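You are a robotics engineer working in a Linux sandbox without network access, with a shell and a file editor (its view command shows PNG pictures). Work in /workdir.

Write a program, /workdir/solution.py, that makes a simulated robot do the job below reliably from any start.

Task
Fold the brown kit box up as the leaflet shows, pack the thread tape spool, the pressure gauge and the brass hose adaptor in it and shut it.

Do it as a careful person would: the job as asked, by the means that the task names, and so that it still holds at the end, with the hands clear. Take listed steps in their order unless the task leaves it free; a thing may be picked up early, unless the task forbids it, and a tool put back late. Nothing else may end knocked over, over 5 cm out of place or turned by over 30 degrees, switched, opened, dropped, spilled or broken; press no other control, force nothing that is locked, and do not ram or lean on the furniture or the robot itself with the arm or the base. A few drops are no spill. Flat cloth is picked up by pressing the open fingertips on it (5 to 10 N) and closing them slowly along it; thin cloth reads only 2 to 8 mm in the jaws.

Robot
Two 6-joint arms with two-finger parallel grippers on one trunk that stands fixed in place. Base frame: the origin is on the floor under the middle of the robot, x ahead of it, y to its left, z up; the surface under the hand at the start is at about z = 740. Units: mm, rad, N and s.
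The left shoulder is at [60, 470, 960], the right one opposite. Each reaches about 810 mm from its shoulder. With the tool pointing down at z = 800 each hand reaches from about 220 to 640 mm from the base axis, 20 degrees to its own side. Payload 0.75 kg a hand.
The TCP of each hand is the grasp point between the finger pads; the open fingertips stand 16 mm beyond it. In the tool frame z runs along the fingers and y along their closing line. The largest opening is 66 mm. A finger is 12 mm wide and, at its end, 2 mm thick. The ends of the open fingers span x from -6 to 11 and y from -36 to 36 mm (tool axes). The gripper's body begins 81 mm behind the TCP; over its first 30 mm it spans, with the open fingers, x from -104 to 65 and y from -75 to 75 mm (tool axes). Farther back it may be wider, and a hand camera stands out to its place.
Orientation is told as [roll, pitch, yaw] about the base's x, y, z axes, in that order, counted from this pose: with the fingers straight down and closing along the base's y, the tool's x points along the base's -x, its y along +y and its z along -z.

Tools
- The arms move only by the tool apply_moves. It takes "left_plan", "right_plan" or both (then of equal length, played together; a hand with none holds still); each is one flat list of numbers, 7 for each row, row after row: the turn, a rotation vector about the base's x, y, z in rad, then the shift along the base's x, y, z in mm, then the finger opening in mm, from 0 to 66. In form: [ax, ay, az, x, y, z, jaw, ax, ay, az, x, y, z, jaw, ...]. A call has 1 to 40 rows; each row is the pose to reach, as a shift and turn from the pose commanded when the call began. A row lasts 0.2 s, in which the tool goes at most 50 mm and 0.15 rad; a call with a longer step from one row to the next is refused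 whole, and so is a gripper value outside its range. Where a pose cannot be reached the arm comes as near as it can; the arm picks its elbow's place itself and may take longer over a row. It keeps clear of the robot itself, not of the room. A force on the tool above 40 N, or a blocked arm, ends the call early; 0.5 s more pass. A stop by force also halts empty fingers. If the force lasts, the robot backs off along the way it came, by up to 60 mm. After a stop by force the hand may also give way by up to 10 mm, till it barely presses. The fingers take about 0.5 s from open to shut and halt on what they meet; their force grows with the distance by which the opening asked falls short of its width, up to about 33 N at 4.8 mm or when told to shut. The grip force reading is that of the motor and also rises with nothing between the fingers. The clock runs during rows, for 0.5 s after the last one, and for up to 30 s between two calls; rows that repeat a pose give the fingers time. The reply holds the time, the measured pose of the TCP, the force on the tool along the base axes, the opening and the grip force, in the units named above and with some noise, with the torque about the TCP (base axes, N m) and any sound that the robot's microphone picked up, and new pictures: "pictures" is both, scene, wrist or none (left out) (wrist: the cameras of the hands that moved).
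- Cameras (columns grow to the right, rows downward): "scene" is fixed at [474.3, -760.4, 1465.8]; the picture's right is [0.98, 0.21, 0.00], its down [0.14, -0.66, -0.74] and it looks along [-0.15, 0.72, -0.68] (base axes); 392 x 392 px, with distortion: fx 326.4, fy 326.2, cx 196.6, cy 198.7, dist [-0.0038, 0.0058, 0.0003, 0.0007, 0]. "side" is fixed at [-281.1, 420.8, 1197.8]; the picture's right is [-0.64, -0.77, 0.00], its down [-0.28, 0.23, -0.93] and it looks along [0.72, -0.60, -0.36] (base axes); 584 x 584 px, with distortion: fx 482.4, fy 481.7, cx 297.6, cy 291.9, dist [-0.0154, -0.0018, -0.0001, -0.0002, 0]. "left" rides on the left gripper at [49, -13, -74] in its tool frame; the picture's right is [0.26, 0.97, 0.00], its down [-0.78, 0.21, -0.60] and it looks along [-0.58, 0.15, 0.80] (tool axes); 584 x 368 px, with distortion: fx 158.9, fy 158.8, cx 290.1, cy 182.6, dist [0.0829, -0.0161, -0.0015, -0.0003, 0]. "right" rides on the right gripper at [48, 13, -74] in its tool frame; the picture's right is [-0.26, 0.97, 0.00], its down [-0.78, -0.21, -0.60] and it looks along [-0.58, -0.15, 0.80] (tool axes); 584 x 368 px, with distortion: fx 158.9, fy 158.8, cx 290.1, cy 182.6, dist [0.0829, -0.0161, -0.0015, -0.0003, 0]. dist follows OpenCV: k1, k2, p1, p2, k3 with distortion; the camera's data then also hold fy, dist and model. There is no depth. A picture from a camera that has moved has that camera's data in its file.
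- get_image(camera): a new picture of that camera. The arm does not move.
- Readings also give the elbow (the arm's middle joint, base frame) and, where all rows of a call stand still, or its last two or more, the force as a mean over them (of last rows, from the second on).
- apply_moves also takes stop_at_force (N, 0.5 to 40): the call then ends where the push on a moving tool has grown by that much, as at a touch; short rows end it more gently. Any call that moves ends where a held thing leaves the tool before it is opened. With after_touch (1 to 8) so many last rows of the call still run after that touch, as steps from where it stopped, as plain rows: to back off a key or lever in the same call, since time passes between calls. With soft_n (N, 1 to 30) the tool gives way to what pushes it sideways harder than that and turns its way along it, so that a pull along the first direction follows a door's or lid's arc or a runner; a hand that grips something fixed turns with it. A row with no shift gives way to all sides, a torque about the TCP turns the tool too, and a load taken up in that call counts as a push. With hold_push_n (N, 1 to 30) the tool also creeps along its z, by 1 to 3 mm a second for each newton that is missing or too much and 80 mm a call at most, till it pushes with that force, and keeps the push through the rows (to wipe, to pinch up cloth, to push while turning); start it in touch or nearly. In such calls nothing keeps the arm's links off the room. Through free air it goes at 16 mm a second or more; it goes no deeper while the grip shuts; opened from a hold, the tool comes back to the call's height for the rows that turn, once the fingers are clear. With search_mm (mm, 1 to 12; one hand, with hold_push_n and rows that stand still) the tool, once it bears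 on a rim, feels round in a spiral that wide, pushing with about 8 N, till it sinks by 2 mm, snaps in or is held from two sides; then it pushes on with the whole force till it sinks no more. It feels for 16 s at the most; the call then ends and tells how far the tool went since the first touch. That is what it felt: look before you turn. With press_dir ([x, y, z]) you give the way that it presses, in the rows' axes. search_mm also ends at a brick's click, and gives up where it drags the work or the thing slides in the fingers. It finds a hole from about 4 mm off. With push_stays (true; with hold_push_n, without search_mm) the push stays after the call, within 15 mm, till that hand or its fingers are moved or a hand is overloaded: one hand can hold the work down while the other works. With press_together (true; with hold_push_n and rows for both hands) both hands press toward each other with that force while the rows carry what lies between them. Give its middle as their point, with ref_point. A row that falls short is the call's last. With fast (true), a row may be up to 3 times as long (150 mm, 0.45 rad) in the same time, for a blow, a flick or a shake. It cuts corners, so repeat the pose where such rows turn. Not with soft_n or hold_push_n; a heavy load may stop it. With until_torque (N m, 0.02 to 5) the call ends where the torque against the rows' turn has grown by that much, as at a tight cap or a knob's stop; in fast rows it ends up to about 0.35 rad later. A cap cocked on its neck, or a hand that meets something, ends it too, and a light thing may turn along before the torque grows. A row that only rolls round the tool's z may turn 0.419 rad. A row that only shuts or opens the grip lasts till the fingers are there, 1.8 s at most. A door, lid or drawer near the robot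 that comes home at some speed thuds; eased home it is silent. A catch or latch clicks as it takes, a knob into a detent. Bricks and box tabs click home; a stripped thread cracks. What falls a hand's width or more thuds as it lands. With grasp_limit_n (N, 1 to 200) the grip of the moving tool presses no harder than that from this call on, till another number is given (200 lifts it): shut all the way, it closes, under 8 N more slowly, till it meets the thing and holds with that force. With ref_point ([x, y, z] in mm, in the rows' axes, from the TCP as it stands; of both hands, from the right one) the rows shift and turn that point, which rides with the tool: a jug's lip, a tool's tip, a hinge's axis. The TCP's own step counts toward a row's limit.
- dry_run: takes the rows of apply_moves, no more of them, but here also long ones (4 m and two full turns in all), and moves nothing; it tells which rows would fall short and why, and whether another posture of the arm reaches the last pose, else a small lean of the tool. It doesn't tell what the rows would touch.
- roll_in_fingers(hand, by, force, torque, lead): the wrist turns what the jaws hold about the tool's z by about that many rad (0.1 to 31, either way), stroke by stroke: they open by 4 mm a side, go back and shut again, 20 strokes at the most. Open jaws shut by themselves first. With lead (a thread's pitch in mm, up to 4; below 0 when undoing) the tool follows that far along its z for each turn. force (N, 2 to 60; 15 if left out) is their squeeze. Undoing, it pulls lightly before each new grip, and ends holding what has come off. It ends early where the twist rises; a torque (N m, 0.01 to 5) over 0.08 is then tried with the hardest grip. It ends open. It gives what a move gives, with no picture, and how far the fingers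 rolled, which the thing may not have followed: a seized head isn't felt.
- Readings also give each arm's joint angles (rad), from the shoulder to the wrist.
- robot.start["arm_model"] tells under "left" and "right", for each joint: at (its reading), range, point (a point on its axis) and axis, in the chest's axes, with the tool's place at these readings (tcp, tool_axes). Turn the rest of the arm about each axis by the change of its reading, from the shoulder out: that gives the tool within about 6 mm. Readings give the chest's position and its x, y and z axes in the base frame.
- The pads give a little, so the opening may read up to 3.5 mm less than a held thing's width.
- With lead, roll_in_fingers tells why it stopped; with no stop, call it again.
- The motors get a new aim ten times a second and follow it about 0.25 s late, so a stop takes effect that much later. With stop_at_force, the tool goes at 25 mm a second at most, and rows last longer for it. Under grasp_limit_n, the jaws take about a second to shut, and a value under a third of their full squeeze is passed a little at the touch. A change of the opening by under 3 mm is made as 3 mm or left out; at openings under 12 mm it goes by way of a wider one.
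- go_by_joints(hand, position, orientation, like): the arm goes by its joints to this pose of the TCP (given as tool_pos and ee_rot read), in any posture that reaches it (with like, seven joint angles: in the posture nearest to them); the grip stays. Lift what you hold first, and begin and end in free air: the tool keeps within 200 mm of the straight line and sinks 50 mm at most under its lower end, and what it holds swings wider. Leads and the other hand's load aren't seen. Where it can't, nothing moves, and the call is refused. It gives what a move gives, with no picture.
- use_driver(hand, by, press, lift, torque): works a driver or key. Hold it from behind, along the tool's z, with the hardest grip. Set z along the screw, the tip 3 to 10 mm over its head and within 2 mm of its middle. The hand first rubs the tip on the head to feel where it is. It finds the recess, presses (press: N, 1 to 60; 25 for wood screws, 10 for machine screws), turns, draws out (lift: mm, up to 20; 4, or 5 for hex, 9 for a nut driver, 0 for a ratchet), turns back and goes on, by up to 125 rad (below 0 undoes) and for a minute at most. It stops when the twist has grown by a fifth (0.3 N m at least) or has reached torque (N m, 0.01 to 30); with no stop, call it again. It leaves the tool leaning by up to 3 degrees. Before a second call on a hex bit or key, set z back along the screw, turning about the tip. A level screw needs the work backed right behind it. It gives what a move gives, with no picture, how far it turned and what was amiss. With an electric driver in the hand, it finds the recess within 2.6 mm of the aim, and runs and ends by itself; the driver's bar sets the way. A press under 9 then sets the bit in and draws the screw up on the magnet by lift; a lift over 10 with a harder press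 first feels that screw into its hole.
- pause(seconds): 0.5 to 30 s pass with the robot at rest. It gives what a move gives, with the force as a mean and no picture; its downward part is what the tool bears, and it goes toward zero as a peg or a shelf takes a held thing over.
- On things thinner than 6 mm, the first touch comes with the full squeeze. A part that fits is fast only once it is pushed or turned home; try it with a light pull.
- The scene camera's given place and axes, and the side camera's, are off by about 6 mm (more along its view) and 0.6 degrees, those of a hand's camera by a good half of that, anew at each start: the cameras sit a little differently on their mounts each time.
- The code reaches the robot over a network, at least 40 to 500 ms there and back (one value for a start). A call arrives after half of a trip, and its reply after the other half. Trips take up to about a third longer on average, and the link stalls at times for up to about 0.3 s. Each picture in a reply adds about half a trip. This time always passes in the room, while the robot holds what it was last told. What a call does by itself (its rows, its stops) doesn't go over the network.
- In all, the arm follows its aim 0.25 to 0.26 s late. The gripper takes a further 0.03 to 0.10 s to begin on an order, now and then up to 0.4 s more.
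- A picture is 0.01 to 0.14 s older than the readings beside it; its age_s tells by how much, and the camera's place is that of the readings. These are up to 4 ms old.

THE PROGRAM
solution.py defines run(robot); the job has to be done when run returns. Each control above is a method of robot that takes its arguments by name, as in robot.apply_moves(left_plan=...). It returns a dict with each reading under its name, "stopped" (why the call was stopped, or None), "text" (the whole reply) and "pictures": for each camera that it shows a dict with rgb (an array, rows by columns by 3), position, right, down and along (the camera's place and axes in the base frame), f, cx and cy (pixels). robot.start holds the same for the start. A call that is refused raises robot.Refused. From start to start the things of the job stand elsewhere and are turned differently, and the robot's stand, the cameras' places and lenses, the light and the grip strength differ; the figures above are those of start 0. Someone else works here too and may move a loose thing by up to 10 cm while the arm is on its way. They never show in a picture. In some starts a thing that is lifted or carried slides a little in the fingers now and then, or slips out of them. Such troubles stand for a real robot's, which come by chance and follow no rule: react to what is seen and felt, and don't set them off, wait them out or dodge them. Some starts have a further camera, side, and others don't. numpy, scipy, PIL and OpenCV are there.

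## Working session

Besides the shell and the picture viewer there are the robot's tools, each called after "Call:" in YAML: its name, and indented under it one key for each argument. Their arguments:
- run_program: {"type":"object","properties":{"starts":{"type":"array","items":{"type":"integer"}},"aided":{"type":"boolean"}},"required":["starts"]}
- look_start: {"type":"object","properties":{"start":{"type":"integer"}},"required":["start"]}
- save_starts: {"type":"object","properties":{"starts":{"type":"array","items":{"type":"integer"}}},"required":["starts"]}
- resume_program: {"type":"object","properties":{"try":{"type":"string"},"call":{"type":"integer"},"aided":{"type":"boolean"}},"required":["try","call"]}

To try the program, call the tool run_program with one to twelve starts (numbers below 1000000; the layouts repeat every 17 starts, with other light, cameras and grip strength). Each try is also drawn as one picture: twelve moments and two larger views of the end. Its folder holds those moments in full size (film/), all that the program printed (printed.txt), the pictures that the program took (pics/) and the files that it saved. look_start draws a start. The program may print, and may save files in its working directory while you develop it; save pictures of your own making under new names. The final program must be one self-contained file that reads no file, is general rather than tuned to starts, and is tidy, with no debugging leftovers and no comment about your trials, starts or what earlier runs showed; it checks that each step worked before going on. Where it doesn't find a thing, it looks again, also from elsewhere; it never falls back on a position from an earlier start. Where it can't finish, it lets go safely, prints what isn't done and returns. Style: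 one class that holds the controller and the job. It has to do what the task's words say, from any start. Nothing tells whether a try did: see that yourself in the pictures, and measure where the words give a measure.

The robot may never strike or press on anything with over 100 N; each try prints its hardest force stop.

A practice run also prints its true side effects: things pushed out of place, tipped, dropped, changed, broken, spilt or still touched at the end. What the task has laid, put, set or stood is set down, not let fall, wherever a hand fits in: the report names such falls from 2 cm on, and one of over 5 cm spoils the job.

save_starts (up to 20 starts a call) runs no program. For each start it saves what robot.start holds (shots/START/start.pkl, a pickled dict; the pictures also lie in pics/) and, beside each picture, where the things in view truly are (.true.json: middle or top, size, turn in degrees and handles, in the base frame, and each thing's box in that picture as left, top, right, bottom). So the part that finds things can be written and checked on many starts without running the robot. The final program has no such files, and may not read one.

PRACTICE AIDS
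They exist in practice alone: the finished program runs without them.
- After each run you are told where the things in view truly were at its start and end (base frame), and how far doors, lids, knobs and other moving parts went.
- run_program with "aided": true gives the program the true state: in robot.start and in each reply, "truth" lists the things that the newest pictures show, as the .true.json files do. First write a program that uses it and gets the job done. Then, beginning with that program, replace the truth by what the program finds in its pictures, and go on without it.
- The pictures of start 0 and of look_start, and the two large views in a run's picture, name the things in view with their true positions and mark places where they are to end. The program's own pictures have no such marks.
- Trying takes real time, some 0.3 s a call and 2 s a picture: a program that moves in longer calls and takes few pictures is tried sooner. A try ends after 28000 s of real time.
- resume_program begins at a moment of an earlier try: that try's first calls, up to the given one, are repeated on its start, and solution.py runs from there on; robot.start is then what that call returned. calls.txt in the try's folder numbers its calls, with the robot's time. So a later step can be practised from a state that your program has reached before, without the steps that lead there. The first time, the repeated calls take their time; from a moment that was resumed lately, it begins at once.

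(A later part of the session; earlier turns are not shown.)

```bash
cd /workdir && cat part_plan.py
```

```text
    # ---- keeping clear --------------------------------------------------------------------

    def balls(self, hand, axes, tip, jaw):
        """The centres and radii of balls that fill hand and forearm, for any array of poses."""
        centres, radii = hand_balls(axes, tip, jaw)
        elbow, wrist = (p[..., None, :] for p in self.arm_pose(hand, self.joints_for(hand, axes, tip))[2:])
        return np.concatenate([centres, wrist + (elbow - wrist) * np.array([[.2], [.4], [.65]])], -2), np.r_[radii, 42, 42, 36]

    def body(self, hand):
        """The balls of a hand where it now is, as rows of x, y, z, radius."""
        centres, radii = self.balls(hand, *self.pose(hand), self.jaw[hand])
        return np.c_[centres, radii]

    def swept(self, hand, ways, index):
        """The balls of a hand at all poses of one way of a track."""
        centres, radii = self.balls(hand, ways.axes[index], ways.tips[index], ways.jaw)
        return np.c_[centres.reshape(-1, 3), np.tile(radii, len(centres))]

    def strained(self, hand, ways, index):
        """The balls of a hand where it is commanded to be while it pushes: the soft joints have to lead."""
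        q = self.joints_for(hand, ways.axes[index, 0], ways.tips[index, 0])
        return self.balls(hand, *self.pose(hand, q + ways.push @ self.jacobian(hand, q)[..., :3, :] / STIFF), ways.jaw)

    def part_balls(self, name):
        radius, height = PARTS[name][:2]
        points = ring(radius - 9, height - 10, 8)
        if name == 'gauge':
            points = np.r_[points, ring(STEM - 9, height - 10, 1 if np.isfinite(self.parts[name][2]) else 12)]
        return balls_at(placed(points, np.nan_to_num(self.parts[name])), 10)

    def scenery(self, without=(), folds=None):
        """Balls on what stands up from the table: the box's panels, the parts and the leaflet."""
        points, _, _, owner = self.rim(self.frames(folds), 14)
        kept = (points[:, 2] > TABLE + 8) & ~np.isin(np.array(NAMES)[owner], list(without))
        return np.vstack([balls_at(points[kept], 2), balls_at(self.obstacles[:0 if 'leaflet' in without else None], 10),
                          *[self.part_balls(name) for name in self.parts if name not in without]])

    @staticmethod
    def gap(centres, radii, others):
        if not len(others):
            return np.full(centres.shape[:-2], 1e3)
        centres = (centres - others[0, :3]).astype(np.float32)
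        spots = (others[:, :3] - others[0, :3]).astype(np.float32)
        square = (centres ** 2).sum(-1)[..., None] + (spots ** 2).sum(1) - 2 * centres @ spots.T
        return ((np.sqrt(np.maximum(square, 0)) - others[:, 3].astype(np.float32)).min(-1) - radii).min(-1)

    @staticmethod
    def for_fingers(ways, scenery):
        """A track in which the ways are disliked that bring a finger near the scenery."""
        x, y, z = np.moveaxis((scenery[:, :3] - ways.tips[..., None, :]) @ ways.axes, -1, 0)
        y, up = abs(y) - ways.jaw / 2, np.clip(-z, 0, 100)
        gap = (np.max([y - 2 - .42 * up, -y - 3, x - 5 - .2 * up, -x - 5 - .36 * up, z], 0) - scenery[:, 3]).min((1, 2), initial=1e3)
        return ways._replace(dislike=np.where(gap < -3, np.inf, ways.dislike + (np.maximum(12 - gap, 0) / 7) ** 2))

    def room(self, centres, radii, arms, scenery, touching=False):
        """The least gap to the table, the robot's plate, another arm and the scenery, which the fingers may be touching."""
        palm = 2 * len(FINGER_BALLS)
        first = palm if touching else 0
        plate = np.hypot(np.maximum(centres[..., 0] - PLATE[0], 0), np.maximum(centres[..., 2] - PLATE[1], 0)) - radii
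        return np.min([(centres[..., palm:, 2] - radii[palm:]).min(-1) - TABLE, plate.min(-1),
                       self.gap(centres, radii, arms) - self.arm_gap,
                       self.gap(centres[..., first:, :], radii[first:], scenery) + 6 * touching], 0)

    def effort(self, hand, ways):
        """What each way of a track costs the arm's joints; infinite where it can't be followed."""
        q = self.joints_for(hand, ways.axes, ways.tips)
        margin = np.minimum(q - Q_LOW - [0, 0, .48, 0, 0, 0], Q_HIGH - q).min(-2) / [1, .35, .8, 1, .9, 1.3]
        wrist = ways.tips - ways.axes[..., 2] * 218
        able = ((margin.min(-1) > ways.margin) & (abs(np.diff(q, axis=-2, prepend=q[..., :1, :])).max((-1, -2)) < 1.5)
                & ((wrist[..., 0] > PLATE[0] + 40) | (wrist[..., 2] > PLATE[1] + 40)).all(-1))
        cost = ((np.maximum(.5 - margin, 0) ** 2).sum(-1) * 20 + .15 * abs(q[..., 0, :] - self.aim[hand]).max(-1)
                + 4 * likeness(q, self.mishaps[hand] + self.futile[hand]).max(-1))
        return np.where(able, cost + ways.dislike, np.inf)

    def choose(self, hand, ways, scenery, arms=(), limit=np.inf):
        """The cost and the index of the best way of a track; None for the index if none costs less than the limit."""
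        off_table = ((ways.tips[..., 2] < TABLE + 8) & (self.inside_table(ways.tips) < 20)).any(1) & ways.push.any()
        effort = np.where(off_table, np.inf, self.effort(hand, ways))
        order, best = effort.argsort()[:600], (limit, None)
        for some in np.array_split(order, len(order) // 20 + 1):
            if effort[some[0]] >= best[0]:
                break
            centres, radii = self.balls(hand, ways.axes[some], ways.tips[some], ways.jaw)
            near = np.concatenate([centres[:, :centres.shape[1] - ways.alone], self.strained(hand, ways, some)[0][:, None]], 1)
            room = np.minimum(self.room(centres, radii, (), scenery, ways.touching).min(1),
                              self.gap(near, radii, arms).min(1) - self.arm_gap)
            cost = np.where(room < 3, np.inf, effort[some] + (np.maximum(25 - room, 0) / 15) ** 2)
            if cost.min() < best[0]:
                best = cost.min(), int(some[cost.argmin()])
        return best

    def choose_hand(self, ways, scenery, hands=HANDS, limit=np.inf):
        """The cost, the hand and the index of the best way of a track for either hand."""
        best = limit, None, None
        for hand in hands:
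            cost, index = self.choose(hand, ways, scenery, (), best[0])
            if index is not None:
                best = cost, hand, index
        return best

    def plan_team(self, work, helper, hands=HANDS, limit=np.inf):
        """The cost, the working hand and the ways (its own, the other hand's) to do two tracks side by side."""
        scenery, best = self.scenery([*PARTS, *work.takes]), (limit, None, None, None)
        if helper is None:
            return (*self.choose_hand(work, scenery, hands, limit), None)
        for hand in hands:
            team = ((hand, work), (OTHER[hand], helper))
            least = [self.choose(*member, scenery, (), best[0])[0] for member in team]
            for first, tries in ((0, 4), (1, 2)):
                leader, ways = team[first]
                for _ in range(tries):
                    cost, index = self.choose(leader, ways, scenery, (), best[0])
                    if cost + least[1 - first] >= best[0]:
                        break
                    arms = np.r_[self.swept(leader, in_company(ways), index), np.c_[self.strained(leader, ways, index)]]
                    extra, other = self.choose(*team[1 - first], scenery, arms, best[0] - cost)
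                    if other is not None:
                        best = (cost + extra, hand, *((index, other) if first == 0 else (other, index)))
                    ways = ways._replace(dislike=np.where(np.arange(len(ways.dislike)) == index, np.inf, ways.dislike))
        return best

    def footprint(self, places):
        """Points on the outlines of the box's panels when it stands at some places."""
        axes, origin = self.box()
        return placed((self.rim(self.frames(), 22)[0] - origin) @ axes + HALF * Z, places)

    def awkward(self, places):
        """What it costs to have the box at some places, given the table's edges, the robot and the leaflet."""
        points = self.footprint(places)
        base = self.inside_table(placed(np.c_[PANELS['base'][3], np.zeros(4)], places)).min(1)
        overhang = np.maximum(-self.inside_table(points), 0).max(1)
        under = np.maximum(np.where(points[..., 2] > TABLE + 10, PLATE[0] + 25, PLATE[0] - 50) - points[..., 0], 0).max(1)
        gap = self.gap(points, 0, balls_at(self.obstacles[self.obstacles[:, 2] < TABLE + 30], 0))
        return (overhang / 50) ** 2 + (under / 30) ** 2 + (np.maximum(20 - base, 0) / 12) ** 2 + (np.maximum(45 - gap, 0) / 12) ** 2

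    def unhandy(self, places):
        """What it costs, once it is time to pack, that the lid lies between the box and the parts."""
        ways = [unit(self.parts[name][:2] - places[:, :2]) for name in self.parts if name not in self.packed]
        behind = sum(np.maximum((way * about(2, places[:, 2])[:, :2, 1]).sum(1), 0) ** 2 for way in ways)
        return 2.5 * behind * (min(self.folds()['wing+'], self.folds()['wing-']) > 80 and not self.packed) + np.zeros(len(places))

    def bother(self, name):
        """What it costs to have a part in the way."""
        return 0 if name in self.packed else 30 if name in self.stuck else 1

    def in_the_way(self, zone):
        """The parts on the table that touch some balls."""
        return [name for name in self.parts
                if name not in self.packed and self.gap(self.part_balls(name)[:, :3], 10, zone) < 0]

    def zone(self, team, places=()):
        """Balls on the room that some hands (hand, track, index) need, and the box at some places."""
        return np.vstack([balls_at(self.footprint(np.reshape(places, (-1, 3))), 22),
                          *[self.swept(*member) + [0, 0, 0, 14] for member in team if member[2] is not None]])

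    def holding(self, spots, work=None):
        """The ways to press the card down with the shut fingers at one of some spots (x, y, dislike), as help for a track."""
        against, stages = (np.zeros(3), ()) if work is None else (work.push, work.stages)
        usable = STANCES[:, 2] % 60 == 0
        pairs = grid(range(len(spots)), np.flatnonzero(usable)).astype(int)
        spots = np.array(spots, float)[pairs[:, 0]]
        tips = placed(spots * [1, 1, 0], self.place())[:, None] + np.array([[3], [62]]) * Z
        axes, card = self.box()[0] @ STANCE_AXES[pairs[:, 1]], self.scenery([*PARTS, 'leaflet']) + [0, 0, 0, 3]
        centres, radii = hand_balls(axes, tips[:, 0], 0)
        palm = 2 * len(FINGER_BALLS)
        room = np.minimum(self.gap(centres[:, palm:], radii[palm:], card), (centres[..., 2] - radii)[:, palm:].min(1) - TABLE)
        for folds in stages:
            room = np.minimum(room, self.gap(centres, radii, self.scenery({*NAMES, *PARTS, 'leaflet'} - set(folds), folds)) + 4)
        dislike = spots[:, 2] + (STANCES[pairs[:, 1], 1] / 60) ** 2 + np.where(room < 9, np.inf, (np.maximum(22 - room, 0) / 9) ** 2)
        return self.for_fingers(track(axes, tips, 0, dislike)._replace(push=-BRACE * against - 18 * Z), card)

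    def handles(self):
        """The ways to take hold of the box: by a side that stands, else by pressing on the flat card."""
        options = [(end, y, lean, flip) for end in '+-' if 70 < self.folds()['side' + end] < 110
                   for y in (-25, -5, 20) for lean in range(-45, 46, 15) for flip in (1, -1)]
        if not options:
            return self.holding([(0, 20, 0), (0, -35, .2), (0, 175, 1)])
        frames, axes, tips = self.frames(), [], []
        for end, y, lean, flip in options:
            sign, (panel, origin) = int(end + '1'), frames['side' + end][:2]
            axes.append(panel @ about(2, np.radians(lean)) @ np.c_[Y * flip * -sign, Z * flip, -sign * X])
            tips.append(origin + panel @ [sign * 117.5, y, 0] + np.array([[0], [50]]) * Z)
        ways = track(np.array(axes), tips, 34, np.array([(lean / 70) ** 2 for _, _, lean, _ in options]))
        return self.for_fingers(ways, self.scenery(('side+', 'side-')))

    def grasps(self, name, place, yaws, leans=(0,)):
        """The ways to have a part that stands at a place between the jaws: down at it, and above it."""
        radius, height = PARTS[name][:2]
        yaw, lean = grid(yaws, np.radians(leans)).T
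        axes = about(2, place[2] + yaw - np.pi / 2) @ about(1, lean) @ DOWN
        boxed = self.in_box(place)
        tips = (np.r_[place[:2], TABLE + height / 2 + 2 * HALF * boxed]
                + axes[:, :, 2] * ((height / 2 - 4 - 5 * abs(np.sin(lean))) / np.cos(lean))[:, None])
        return track(axes, tips[:, None] + np.array([[0], [70]]) * Z, min(66, 2 * radius + 26 - 18 * boxed),
                     (lean / np.where(lean < 0, .35, .5)) ** 2)._replace(margin=.13 if max(leans) < 35 else .03)

    def in_box(self, place):
        return bool((abs(self.in_frame(place)[:2]) < (80, 62)).all())

    def plan_shift(self, handles, start, goal, limit=np.inf):
        """The cost, the hand, the track and its index for taking the box from place to place by one of its handles."""
        steps = [carried(handles, self.place(), place) for place in np.linspace(start, goal, 3)]
        ways = handles._replace(axes=np.concatenate([s.axes for s in steps], 1), tips=np.concatenate([s.tips for s in steps], 1))
        cost, hand, index = self.choose_hand(ways, balls_at(self.obstacles, 10), HANDS, limit)
        return cost, hand, ways, index

    def box_map(self, handles):
        """A grid of places for the box, what it costs to get to and to be at each, and the place before it on the way."""
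        start = self.place()
        ticks = [s + 31 * np.arange(min(0, (low - s) // 31), max(0, (high - s) // 31) + 1)
                 for s, low, high in zip(start, (335, -240), (585, 320))]
        ticks.append(start[2] + np.arange(24 if handles.jaw else 1) * np.pi / 12)
        places, shape = grid(*ticks), [len(t) for t in ticks]
        awkward, points = self.awkward(places), self.footprint(places)
        few = self.some_ways(handles, 40)
        grip = np.min([self.effort(hand, carried(few, start, places)).min(1) for hand in HANDS], 0)
        crowd = sum(self.bother(name) * (self.gap(points, 22, balls_at(np.r_[place[:2], TABLE], PARTS[name][0])) < 0)
                    for name, place in self.parts.items())
        toll = 1 + 2 * awkward + np.minimum(grip, 50) / 4 + crowd
        cells, links = grid(*map(range, shape)).astype(int), []
        for step in grid(*[(-1, 0, 1)] * 3).astype(int):
            near = np.flatnonzero(((cells + step >= 0) & (cells + step < shape))[:, :2].all(1))
            far = np.ravel_multi_index((cells[near] + step).T, shape, 'wrap')
            links.append((np.linalg.norm(step * [.1, .1, .15]) * (toll[near] + toll[far]) / 2, near, far))
        lengths, near, far = np.concatenate(links, 1)
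        graph = coo_matrix((lengths, (near.astype(int), far.astype(int))), shape=(len(places),) * 2)
        way, before = dijkstra(graph, indices=abs(places - start).sum(1).argmin(), return_predecessors=True)
        return places, way + (way > 0) + awkward + self.unhandy(places), before

    @staticmethod
    def some_ways(ways, count, usable=True):
        """A sample of the ways of a track, at their first pose only."""
        order = np.random.default_rng(0).permutation(np.flatnonzero(np.isfinite(ways.dislike) & usable))[:count]
        return track(ways.axes[order, :1], ways.tips[order, :1], ways.jaw, ways.dislike[order])

    def team_costs(self, work, helper, hands, places):
        """A quick guess at what two tracks side by side cost with the box at each of many places."""
        def clash(others):
            centres, radii = hand_balls(others.axes[:, 0], others.tips[:, 0], others.jaw)
            gaps = np.array([self.gap(centres[:, 9:], radii[9:], np.c_[c[:, 9:].reshape(-1, 3), np.tile(radii[9:], len(c))])
                             for c in hand_balls(*in_company(work)[:3])[0]])
            return np.where(gaps < self.arm_gap + 3, np.inf, (np.maximum(40 - gaps, 0) / 25) ** 2)

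        if helper is not None:
            helper = self.some_ways(helper, 1500)
            helper = self.some_ways(helper, 300, np.isfinite(clash(helper)).mean(0) > .2)
            clashes = clash(helper)
        costs = np.full(len(places), np.inf)
        for hand in hands:
            own = self.effort(hand, carried(work, self.place(), places))
            able = own.min(1) < 12
            if helper is not None and able.any():
                other = self.effort(OTHER[hand], carried(helper, self.place(), places[able]))
                own[able] += np.array([(other + row).min(1, initial=np.inf) for row in clashes]).T * .8
            costs[able] = np.minimum(costs[able], own[able].min(1))
        return costs

    def legs(self, handles, path):
        """Split a path of places into straight moves that one hand each can make: (start, goal, hand, track, index)."""
        out = []
        while len(path) > 1:
            for i in range(len(path) - 1, 0, -1):
                if self.awkward(np.linspace(path[0], path[i], 9)).max() < self.awkward(path[:i + 1]).max() + .5:
                    _, *mover = self.plan_shift(handles, path[0], path[i], 7 if i > 1 else np.inf)
                    if mover[0]:
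                        break
            else:
                return []
            out.append((path[0], path[i], *mover))
            path = path[i:]
        return out

    def better_place(self, work, helper, hands, limit):
        """Where the box should go for a step, if that and the way there cost less than a limit.

        Gives the cost, the places to move it to one after the other, and the room that all this needs.
        """
        start, handles = self.place(), self.handles()
        places, cost, before = self.box_map(handles)
        bound = np.full(len(places), np.inf)
        near = (cost < min(limit, 40)) & (before >= 0)
        if near.any():
            bound[near] = cost[near] + self.team_costs(work, helper, hands, places[near])
        best = limit, [], None
        for count, i in enumerate(bound.argsort()):
            if bound[i] >= best[0] or count > (25 if best[1] else 250):
                break
            there = [ways and carried(ways, start, places[i]) for ways in (work, helper)]
            self.state[SLOT['box']] = places[i]
            total, hand, *indices = self.plan_team(*there, hands, best[0] - cost[i])
            self.state[SLOT['box']] = start
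            if hand:
                path = [i]
                while before[path[0]] >= 0:
                    path.insert(0, before[path[0]])
                legs = self.legs(handles, np.c_[places[path, :2], np.unwrap(places[path, 2])])
                if legs:
                    zone = self.zone([*zip((hand, OTHER[hand]), there, indices), *[leg[2:] for leg in legs]],
                                     [np.linspace(*leg[:2], 12) for leg in legs])
                    total += cost[i] + .5 * (len(legs) - 1) + .7 * sum(map(self.bother, self.in_the_way(zone)))
                    if total < best[0]:
                        best = total, [leg[1] for leg in legs], zone
        self.note('place', start, best[:2], count)
        return best

    def joint_line(self, hand, a, b):
        """Rows on the straight line between two postures."""
        tools, tcps = self.arm_pose(hand, np.linspace(a, b, 9))[:2]
        swings = np.linalg.norm(turn_of(tools[1:] @ np.swapaxes(tools[:-1], 1, 2)), axis=1)
        count = 8 * max(np.linalg.norm(np.diff(tcps, axis=0), axis=1).max() / 36, swings.max() / .125)
        return np.linspace(a, b, int(count) + 2)[1:]

    def route(self, hand, axes, tip, jaw):
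        """Rows that lead through free air to a pose, over and around what is in the way; None if there are none."""
        arms, scenery = self.body(OTHER[hand]), self.scenery()

        def room(q):
            tools, tips = self.pose(hand, q)
            return np.minimum(self.room(*self.balls(hand, tools, tips, jaw), arms, scenery), tips[:, 2] - TABLE - 10), tips

        ends = [self.pose(hand, self.aim[hand]), (axes, tip)]
        shifts = [Z * 40, Z * 90, Z * 160, *(about(2, np.arange(6) * np.pi / 3) @ [90, 0, 70])]
        poses = ends + [self.parking(hand)] + [(a, p + s) for a, p in ends for s in shifts + [a[:, 2] * -60]]
        stops = np.array([self.joints_for(hand, *pose) for pose in poses])
        able = ((stops > Q_LOW) & (stops < Q_HIGH)).all(1)
        if not able[1]:
            return None
        able[0] = True
        stops = stops[able]
        at_ends, places = room(stops[:2])
        cost, lines = np.linalg.norm(stops - stops[:, None], axis=2) * 5 + 1, {}
        while True:
            before, legs, node = dijkstra(cost, indices=0, return_predecessors=True)[1], [], 1
            while node > 0:
                legs.insert(0, (before[node], node))
                node = before[node]
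            if node < 0:
                return None
            if all(leg in lines for leg in legs):
                return np.concatenate([lines[leg] for leg in legs])
            for leg in set(legs) - set(lines):
                lines[leg] = self.joint_line(hand, *stops[list(leg)])
                gaps, tips = room(lines[leg])
                wanted = np.minimum(22, (at_ends - 2 + .25 * np.linalg.norm(tips[:, None] - places, axis=2)).min(1))
                short = (wanted - gaps).clip(0).max()
                blocked = (gaps < np.minimum(wanted, 6) - 4).any()
                cost[leg] = np.inf if blocked else len(lines[leg]) + 1 + short ** 2 / 4

    def travel(self, hand, axes, tip, jaw, **how):
        rows = self.route(hand, axes, tip, max(jaw, self.jaw[hand]))
        if rows is None:
            raise RuntimeError(f'no free way for the {hand} hand')
        self.play({hand: [(q, jaw, np.zeros(3)) for q in rows]}, **how)

    @staticmethod
    def parking(hand):
        side = 1 if hand == 'left' else -1
        return leaning(-45 * side, 10, -45 * side), np.array([320.0, 350 * side, TABLE + 210])

    def viewpoints(self, hand, keys, ranges, sight, known):
        """Poses from which a hand's camera sees some points, best along a line of sight and unlike known postures."""
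        eye = self.mount[hand][1]
        axes = np.tile(STANCE_AXES, (len(ranges), 1, 1))
        far = np.repeat(ranges, len(STANCE_AXES))
        tips = keys.mean(0) - apply(axes, eye + unit(np.array([-.1, 0, 1])) * far[:, None])
        rays = (keys - (tips + axes @ eye)[:, None]) @ axes
        seen = (abs(rays[..., 0] / rays[..., 2] + .11) < .31) & (abs(rays[..., 1] / rays[..., 2]) < 1.2)
        dislike = (5 * (1 - seen.mean(1)) + far / 200 + 8 * (1 - axes[:, :, 2] @ sight)
                   + 4 * likeness(self.joints_for(hand, axes, tips), known))
        return track(axes, tips[:, None], 0, np.where(tips[:, 2] > TABLE + 70, dislike, np.inf), False)
```

```bash
cd /workdir && cat part_motion.py; sed -n 764,816p part_job.py
```

```text
class KitBoxJob:
    """The controller of both arms, what they see, and the job."""

    def __init__(self, robot):
        self.robot = robot
        self.reading = dict(robot.start)
        self.fixed = [c for c in ('scene', 'side') if c in robot.start['pictures']]
        chest = np.array(robot.start['chest position'])
        self.shoulder = {h: chest + robot.start['arm_model'][h]['point'][1] for h in HANDS}
        self.state, self.doubt = np.zeros(len(SPREAD)), np.diag(SPREAD ** 2)
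        self.state[SLOT['box']] = 420, 100, 0
        self.mount, self.looked_from, self.balance = {}, {}, {}
        self.aim = {h: self.joints(h) for h in HANDS}
        self.command = {h: (DOWN, self.read_pose(h)[1]) for h in HANDS}
        self.jaw = {h: float(np.clip(self.reading[h + '_opening'], 0, 66)) for h in HANDS}
        self.load = {h: np.zeros(3) for h in HANDS}
        self.drift = {h: np.zeros(6) for h in HANDS}
        self.lag = {h: np.r_[0, 0, -9, np.zeros(3), 0, -.005, -.004, 0, 0, 0, -.015, 0, PLAY] for h in HANDS}
        self.lag_doubt = {h: np.diag(np.r_[[3.0] * 3, [.002] * 3, [.008] * 6, .015, .015, PLAY * .25] ** 2)
                          for h in HANDS}
        self.obstacles, self.clutter, self.edges = np.zeros((0, 3)), np.zeros((0, 3)), np.array([[0, 0, -1e3]])
        self.parts, self.packed, self.stuck, self.packers = {}, {}, set(), []
        self.holder, self.carrier, self.heard, self.arm_gap = None, None, '', 6
        self.tries, self.done = Counter(), []
        self.mishaps, self.futile = {h: [] for h in HANDS}, {h: [] for h in HANDS}

    # ---- the arms -------------------------------------------------------------------------

    def arm_pose(self, hand, q):
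        """Tool axes, TCP, elbow and wrist at joint angles q, as the robot reckons them."""
        waist = about(2, q[..., 0])
        elbow = self.shoulder[hand] + waist @ about(1, q[..., 1]) @ UPPER
        forearm = waist @ about(1, q[..., 1] + q[..., 2])
        wrist = elbow + forearm[..., 2] * FORE
        axes = forearm @ about(2, q[..., 3]) @ about(1, q[..., 4]) @ about(2, q[..., 5])
        return axes, wrist + axes[..., 2] * HAND, elbow, wrist

    def arm_joints(self, hand, axes, tcp):
        """The inverse of arm_pose, elbow up; a pose too far away puts the elbow past its limit."""
        w = tcp - axes[..., 2] * HAND - self.shoulder[hand]
        far, upper, bend = np.linalg.norm(w, axis=-1), np.linalg.norm(UPPER), np.arctan2(UPPER[0], UPPER[2])
        q0 = np.arctan2(w[..., 1], w[..., 0])
        inner = np.arccos(np.clip((far ** 2 - upper ** 2 - FORE ** 2) / (2 * upper * FORE), -1, 1))
        q1 = (np.arctan2(np.hypot(w[..., 0], w[..., 1]), w[..., 2]) - bend
              - np.arctan2(FORE * np.sin(inner), upper + FORE * np.cos(inner)))
        q2 = inner + bend - np.maximum(far - upper - FORE + 1, 0)
        m = np.swapaxes(about(2, q0) @ about(1, q1 + q2), -1, -2) @ axes
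        return np.stack([q0, q1, q2, np.arctan2(m[..., 1, 2], m[..., 0, 2]), np.arccos(np.clip(m[..., 2, 2], -1, 1)),
                         np.arctan2(m[..., 2, 1], -m[..., 2, 0])], -1)

    def jacobian(self, hand, q):
        axes, tcp, elbow, wrist = self.arm_pose(hand, q)
        waist = about(2, q[..., 0])
        forearm = waist @ about(1, q[..., 1] + q[..., 2])
        spin = np.stack([waist[..., 2], waist[..., 1], waist[..., 1], forearm[..., 2],
                         (forearm @ about(2, q[..., 3]))[..., 1], axes[..., 2]], -2)
        levers = np.stack([tcp - self.shoulder[hand]] * 2 + [tcp - elbow] + [tcp - wrist] * 3, -2)
        return np.swapaxes(np.concatenate([np.cross(spin, levers), spin], -1), -1, -2)

    def read_pose(self, hand):
        axes = Rotation.from_euler('xyz', self.reading[hand + '_ee_rot']).as_matrix() @ DOWN
        return axes, np.array(self.reading[hand + '_tool_pos'], float)

    def joints(self, hand):
        return self.arm_joints(hand, *self.read_pose(hand))

    def pose(self, hand, q=None, state=None):
        """Where the hand truly is (tool axes, fingertips) when its joints read q."""
        state = self.state if state is None else state
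        error, here = state[SLOT[hand]], state[SLOT[hand + ' here']]
        axes, tcp = self.arm_pose(hand, (self.joints(hand) if q is None else q) + error[:6])[:2]
        return axes @ turn(error[12:] + here[3:]), tcp + axes @ (TIP + error[9:12]) + error[6:9] + here[:3]

    def shortfall(self, hand):
        """How far the fingertips are from where they are meant to be."""
        return self.pose(hand)[1] - self.pose(hand, self.aim[hand])[1]

    def joints_for(self, hand, axes, tip):
        """The inverse of pose."""
        error, here = self.state[SLOT[hand]], self.state[SLOT[hand + ' here']]
        axes = axes @ turn(error[12:] + here[3:]).T
        return self.arm_joints(hand, axes, tip - axes @ (TIP + error[9:12]) - error[6:9] - here[:3]) - error[:6]

    def lag_terms(self, hand, q, drift):
        """How the command has to lead the tool, per coefficient: offset, sag and friction."""
        J = self.jacobian(hand, q)
        _, _, elbow, wrist = self.arm_pose(hand, q)
        lever = [np.hypot(*(wrist - self.shoulder[hand])[:2]) / 500, np.hypot(*(wrist - elbow)[:2]) / 300]
        return np.hstack([np.eye(6), J, J[:, 1:3] * lever, J * drift]), J

    def rows_along(self, hand, stops, step=25.0):
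        """Rows (joints, jaw, force) on straight lines through stops: (axes, tip, jaw, force), None to keep."""
        now = (*self.pose(hand, self.aim[hand]), self.jaw[hand], self.load[hand])
        rows = []
        for stop in stops:
            to = tuple(a if b is None else b for a, b in zip(now, (*stop, None, None, None, None)))
            swing = turn_of(to[0] @ now[0].T)
            count = max(1, np.linalg.norm(to[1] - now[1]) / step, np.linalg.norm(swing) / min(.11, step / 90),
                        np.linalg.norm(to[3] - now[3]) / 3)
            for t in np.linspace(0, 1, int(np.ceil(count)) + 1)[1:]:
                tip, jaw, force = (a + (b - a) * t for a, b in zip(now[1:], to[1:]))
                rows.append((self.joints_for(hand, turn(swing * t) @ now[0], tip), jaw, force))
            now = to
        return rows

    def commands(self, hand, rows):
        """The poses to command so that a hand follows some rows, each with the state that it leaves."""
        last, drift, (axes, tcp), plan = self.aim[hand], self.drift[hand], self.command[hand], []
        for q, jaw, force in rows:
            if (q < Q_LOW).any() or (q > Q_HIGH).any():
                raise RuntimeError(f'the {hand} arm cannot reach a pose')
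            drift, last = np.clip(drift + (q - last) / .002, -1, 1), q
            terms, J = self.lag_terms(hand, q, drift)
            lead = terms @ self.lag[hand] + J @ (J[:3].T @ force / STIFF)
            want = self.arm_pose(hand, q)
            swing, shift = turn_of(turn(lead[3:]) @ want[0] @ axes.T), want[1] + lead[:3] - tcp
            axes = turn(swing * min(1, .148 / (np.linalg.norm(swing) + 1e-9))) @ axes
            tcp = tcp + shift * min(1, 49 / (np.linalg.norm(shift) + 1e-9))
            plan.append((axes, tcp, jaw, q, drift, force))
        return plan

    def play(self, rows, rest=1, free=True, carrying=False, pictures=None, **options):
        """Run rows for one hand or both; free says that they end touching nothing.

        Card that slips from between the fingers stops the robot too; then the rest of the rows is run.
        """
        count = max(len(own) for own in rows.values()) + rest
        rows = {hand: own + own[-1:] * (count - len(own)) for hand, own in rows.items()}
        plans = {hand: self.commands(hand, own) for hand, own in rows.items()}
        for first in range(0, count, 40):
            call = dict(options, pictures=pictures) if pictures and first + 40 >= count else dict(options)
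            for hand, plan in plans.items():
                axes0, tcp0 = self.command[hand]
                call[hand + '_plan'] = [float(v) for axes, tcp, jaw, *_ in plan[first:first + 40]
                                        for v in (*turn_of(axes @ axes0.T), *(tcp - tcp0), np.clip(jaw, 0, 66))]
            reply = self.take_in(self.robot.apply_moves(**call))
            trouble = reply['stopped'] or ''.join(re.findall(r'out of reach.*', reply['text']))
            row = re.search(r'row (\d+)', trouble)
            done = min(count, first + (int(row[1]) - 1 if row else 40))
            for hand, plan in plans.items():
                if done:
                    axes, tcp, self.jaw[hand], self.aim[hand], self.drift[hand], self.load[hand] = plan[done - 1]
                    self.command[hand] = (axes, tcp)
                if trouble:
                    self.lose_track(hand, bool(reply['stopped']))
            if 'left the tool' in trouble and not carrying:
                return self.play({hand: own[min(done, count - 1):] for hand, own in rows.items()}, 1, free, False, pictures, **options)
            if trouble:
                self.arm_gap += 8 * ('other arm' in trouble)
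                for hand in rows:
                    self.mishaps[hand] += [rows[hand][-1][0]] * (hand in trouble or len(rows) == 1) * ('left the tool' not in trouble)
                raise RuntimeError(f'a move ended early ({trouble})')
        for hand in plans:
            if free and hand != self.holder:
                self.learn_lag(hand)

    def take_in(self, reply):
        self.reading.update(reply)
        self.heard += ''.join(line for line in reply['text'].splitlines() if line.startswith('heard'))
        return reply

    def lose_track(self, hand, backed_off):
        """After a call that ended early the command is known only roughly; a stop makes the hand rest where it is."""
        if backed_off:
            self.aim[hand], self.command[hand] = self.joints(hand), self.read_pose(hand)
            self.drift[hand], self.load[hand] = np.zeros(6), np.zeros(3)
            self.lag[hand][:6] -= self.lag_terms(hand, self.aim[hand], self.drift[hand])[0] @ self.lag[hand]
        self.lag_doubt[hand][:6, :6] += np.diag([8.0] * 3 + [.02] * 3) ** 2

    def learn_lag(self, hand):
        terms, J = self.lag_terms(hand, self.aim[hand], self.drift[hand])
        miss = J @ (self.aim[hand] - self.joints(hand))
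        doubt = self.lag_doubt[hand]
        doubt[:6, :6] += np.diag([.4] * 3 + [.0005] * 3) ** 2
        expected = terms @ doubt @ terms.T + np.diag([.9] * 3 + [.004] * 3) ** 2
        surprise = miss @ np.linalg.solve(expected, miss)
        gain = doubt @ terms.T @ np.linalg.inv(expected * max(1, surprise / 25))
        self.lag[hand] += gain @ miss
        doubt -= gain @ terms @ doubt

    def move(self, hand, stops, step=25.0, **how):
        """Move one hand; a hand that holds the box down leans against the push."""
        rows = {hand: self.rows_along(hand, stops, step)}
        other = OTHER[hand]
        if other == self.holder and not how.get('free', True):
            rows[other] = [(self.aim[other], self.jaw[other], np.r_[-BRACE * force[:2], self.load[other][2]])
                           for _, _, force in rows[hand]]
        self.play(rows, **how)

    def wait(self, seconds):
        self.take_in(self.robot.pause(seconds=seconds))

        for total in np.linspace(first, 114, int((114 - first) / 12) + 2):
            chain, lean = self.front_chain(total), self.tilt(np.interp(total, (45, 90, 114), (38, 29, 20)))
            tool, across = lean @ axes, lean @ back
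            tip = self.behind('inner', (0, np.interp(total, (45, 90), (-154, -158))), chain,
                              self.finger_skin(tool, 0, [np.sign(tool[:, 1] @ back)]))
            backed = max(first > 50, np.interp(total, (50, 105), (0, 1)))
            jaw = min(56, (tip - self.at(0, -68, 0)) @ back / (across @ back) + 28 * (1 - backed))
            push = [np.interp(total, (10, 50, 90, 114), row) for row in ((5, 7.5, 7.5, 7), (-1, 0, 1.5, 1.5), (0, 0, 2 * backed, 3))]
            _, out, face = self.spot('inner', (0, 0), chain)
            stops.append((tool, tip - across * jaw / 2, jaw, push @ np.array([face, out, back])))
        self.assume({'front': 50, 'top': 48, 'inner': 20}, 6)
        self.move(hand, stops + [(None, None, None, back - 6 * Z)], 4, free=False)
        self.probe(hand, 'rolled')
        if self.shortfall(hand)[2] > 6:
            self.mishaps[self.holder].append(self.aim[self.holder])
            raise RuntimeError('the inner wall is blocked')

    def pinch_front(self, hand, axes):
        """Squeeze the inner wall against the front wall and stroke it down so that its tabs click.

        While its crease is still fresh the tabs stall on the base; each squeeze bends the crease further for the next.
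        """
        def astride(lean, jaw, push):
            return self.tilt(lean) @ axes, self.at(0, -68, 21) + self.tilt(lean) @ back * max(jaw, 8) / 2, jaw, -push * Z

        back, holder = self.box()[0][:, 1], self.holder
        self.let_go(holder)
        self.move(holder, [(None, self.pose(holder)[1] + 60 * back + 25 * Z)])
        self.probe(hand, 'alone')
        self.move(hand, [astride(13, 40, 5), astride(6, 34, 4)], 3, free=False, rest=0)
        self.probe(hand, 'straight')
        self.expect('inner', 48, 8)
        self.move(hand, [astride(0, 24, 3), astride(0, 0, 2)], 3, free=False)
        self.wait(2)
        self.probe(hand, 'pinched')
        opening = self.reading[hand + '_opening']
        hopeful = (self.count('front') > 1 or opening < 14) and opening > 5
        for push in (13, 23):
            if hopeful and self.reading[hand + '_opening'] > 9.5:
                self.move(hand, [(None, self.pose(hand)[1], None, -push * Z)], free=False, rest=8)
                self.probe(hand, 'eased')
        for limit in (16, 11, 7):
            if hopeful and 'click' not in self.heard:
                self.move(hand, [(None, self.pose(hand)[1] - 3 * Z, None, -24 * Z)], free=False, rest=5, grasp_limit_n=limit)
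                self.probe(hand, 'pushed')
        self.move(hand, [(None, self.pose(hand)[1], 24, np.zeros(3)), (), ()], free=False, grasp_limit_n=200)
        self.move(hand, [(None, self.pose(hand)[1] - 6 * back, 66), (), (), (None, self.at(0, -72, 110))], 12)
        self.loosen(5, .04)

    # ---- the lid --------------------------------------------------------------------------

    def cradle(self, axes, back, lid, jaw):
        """Where the fingertips go to have one on the lid and the other behind the back wall."""
```

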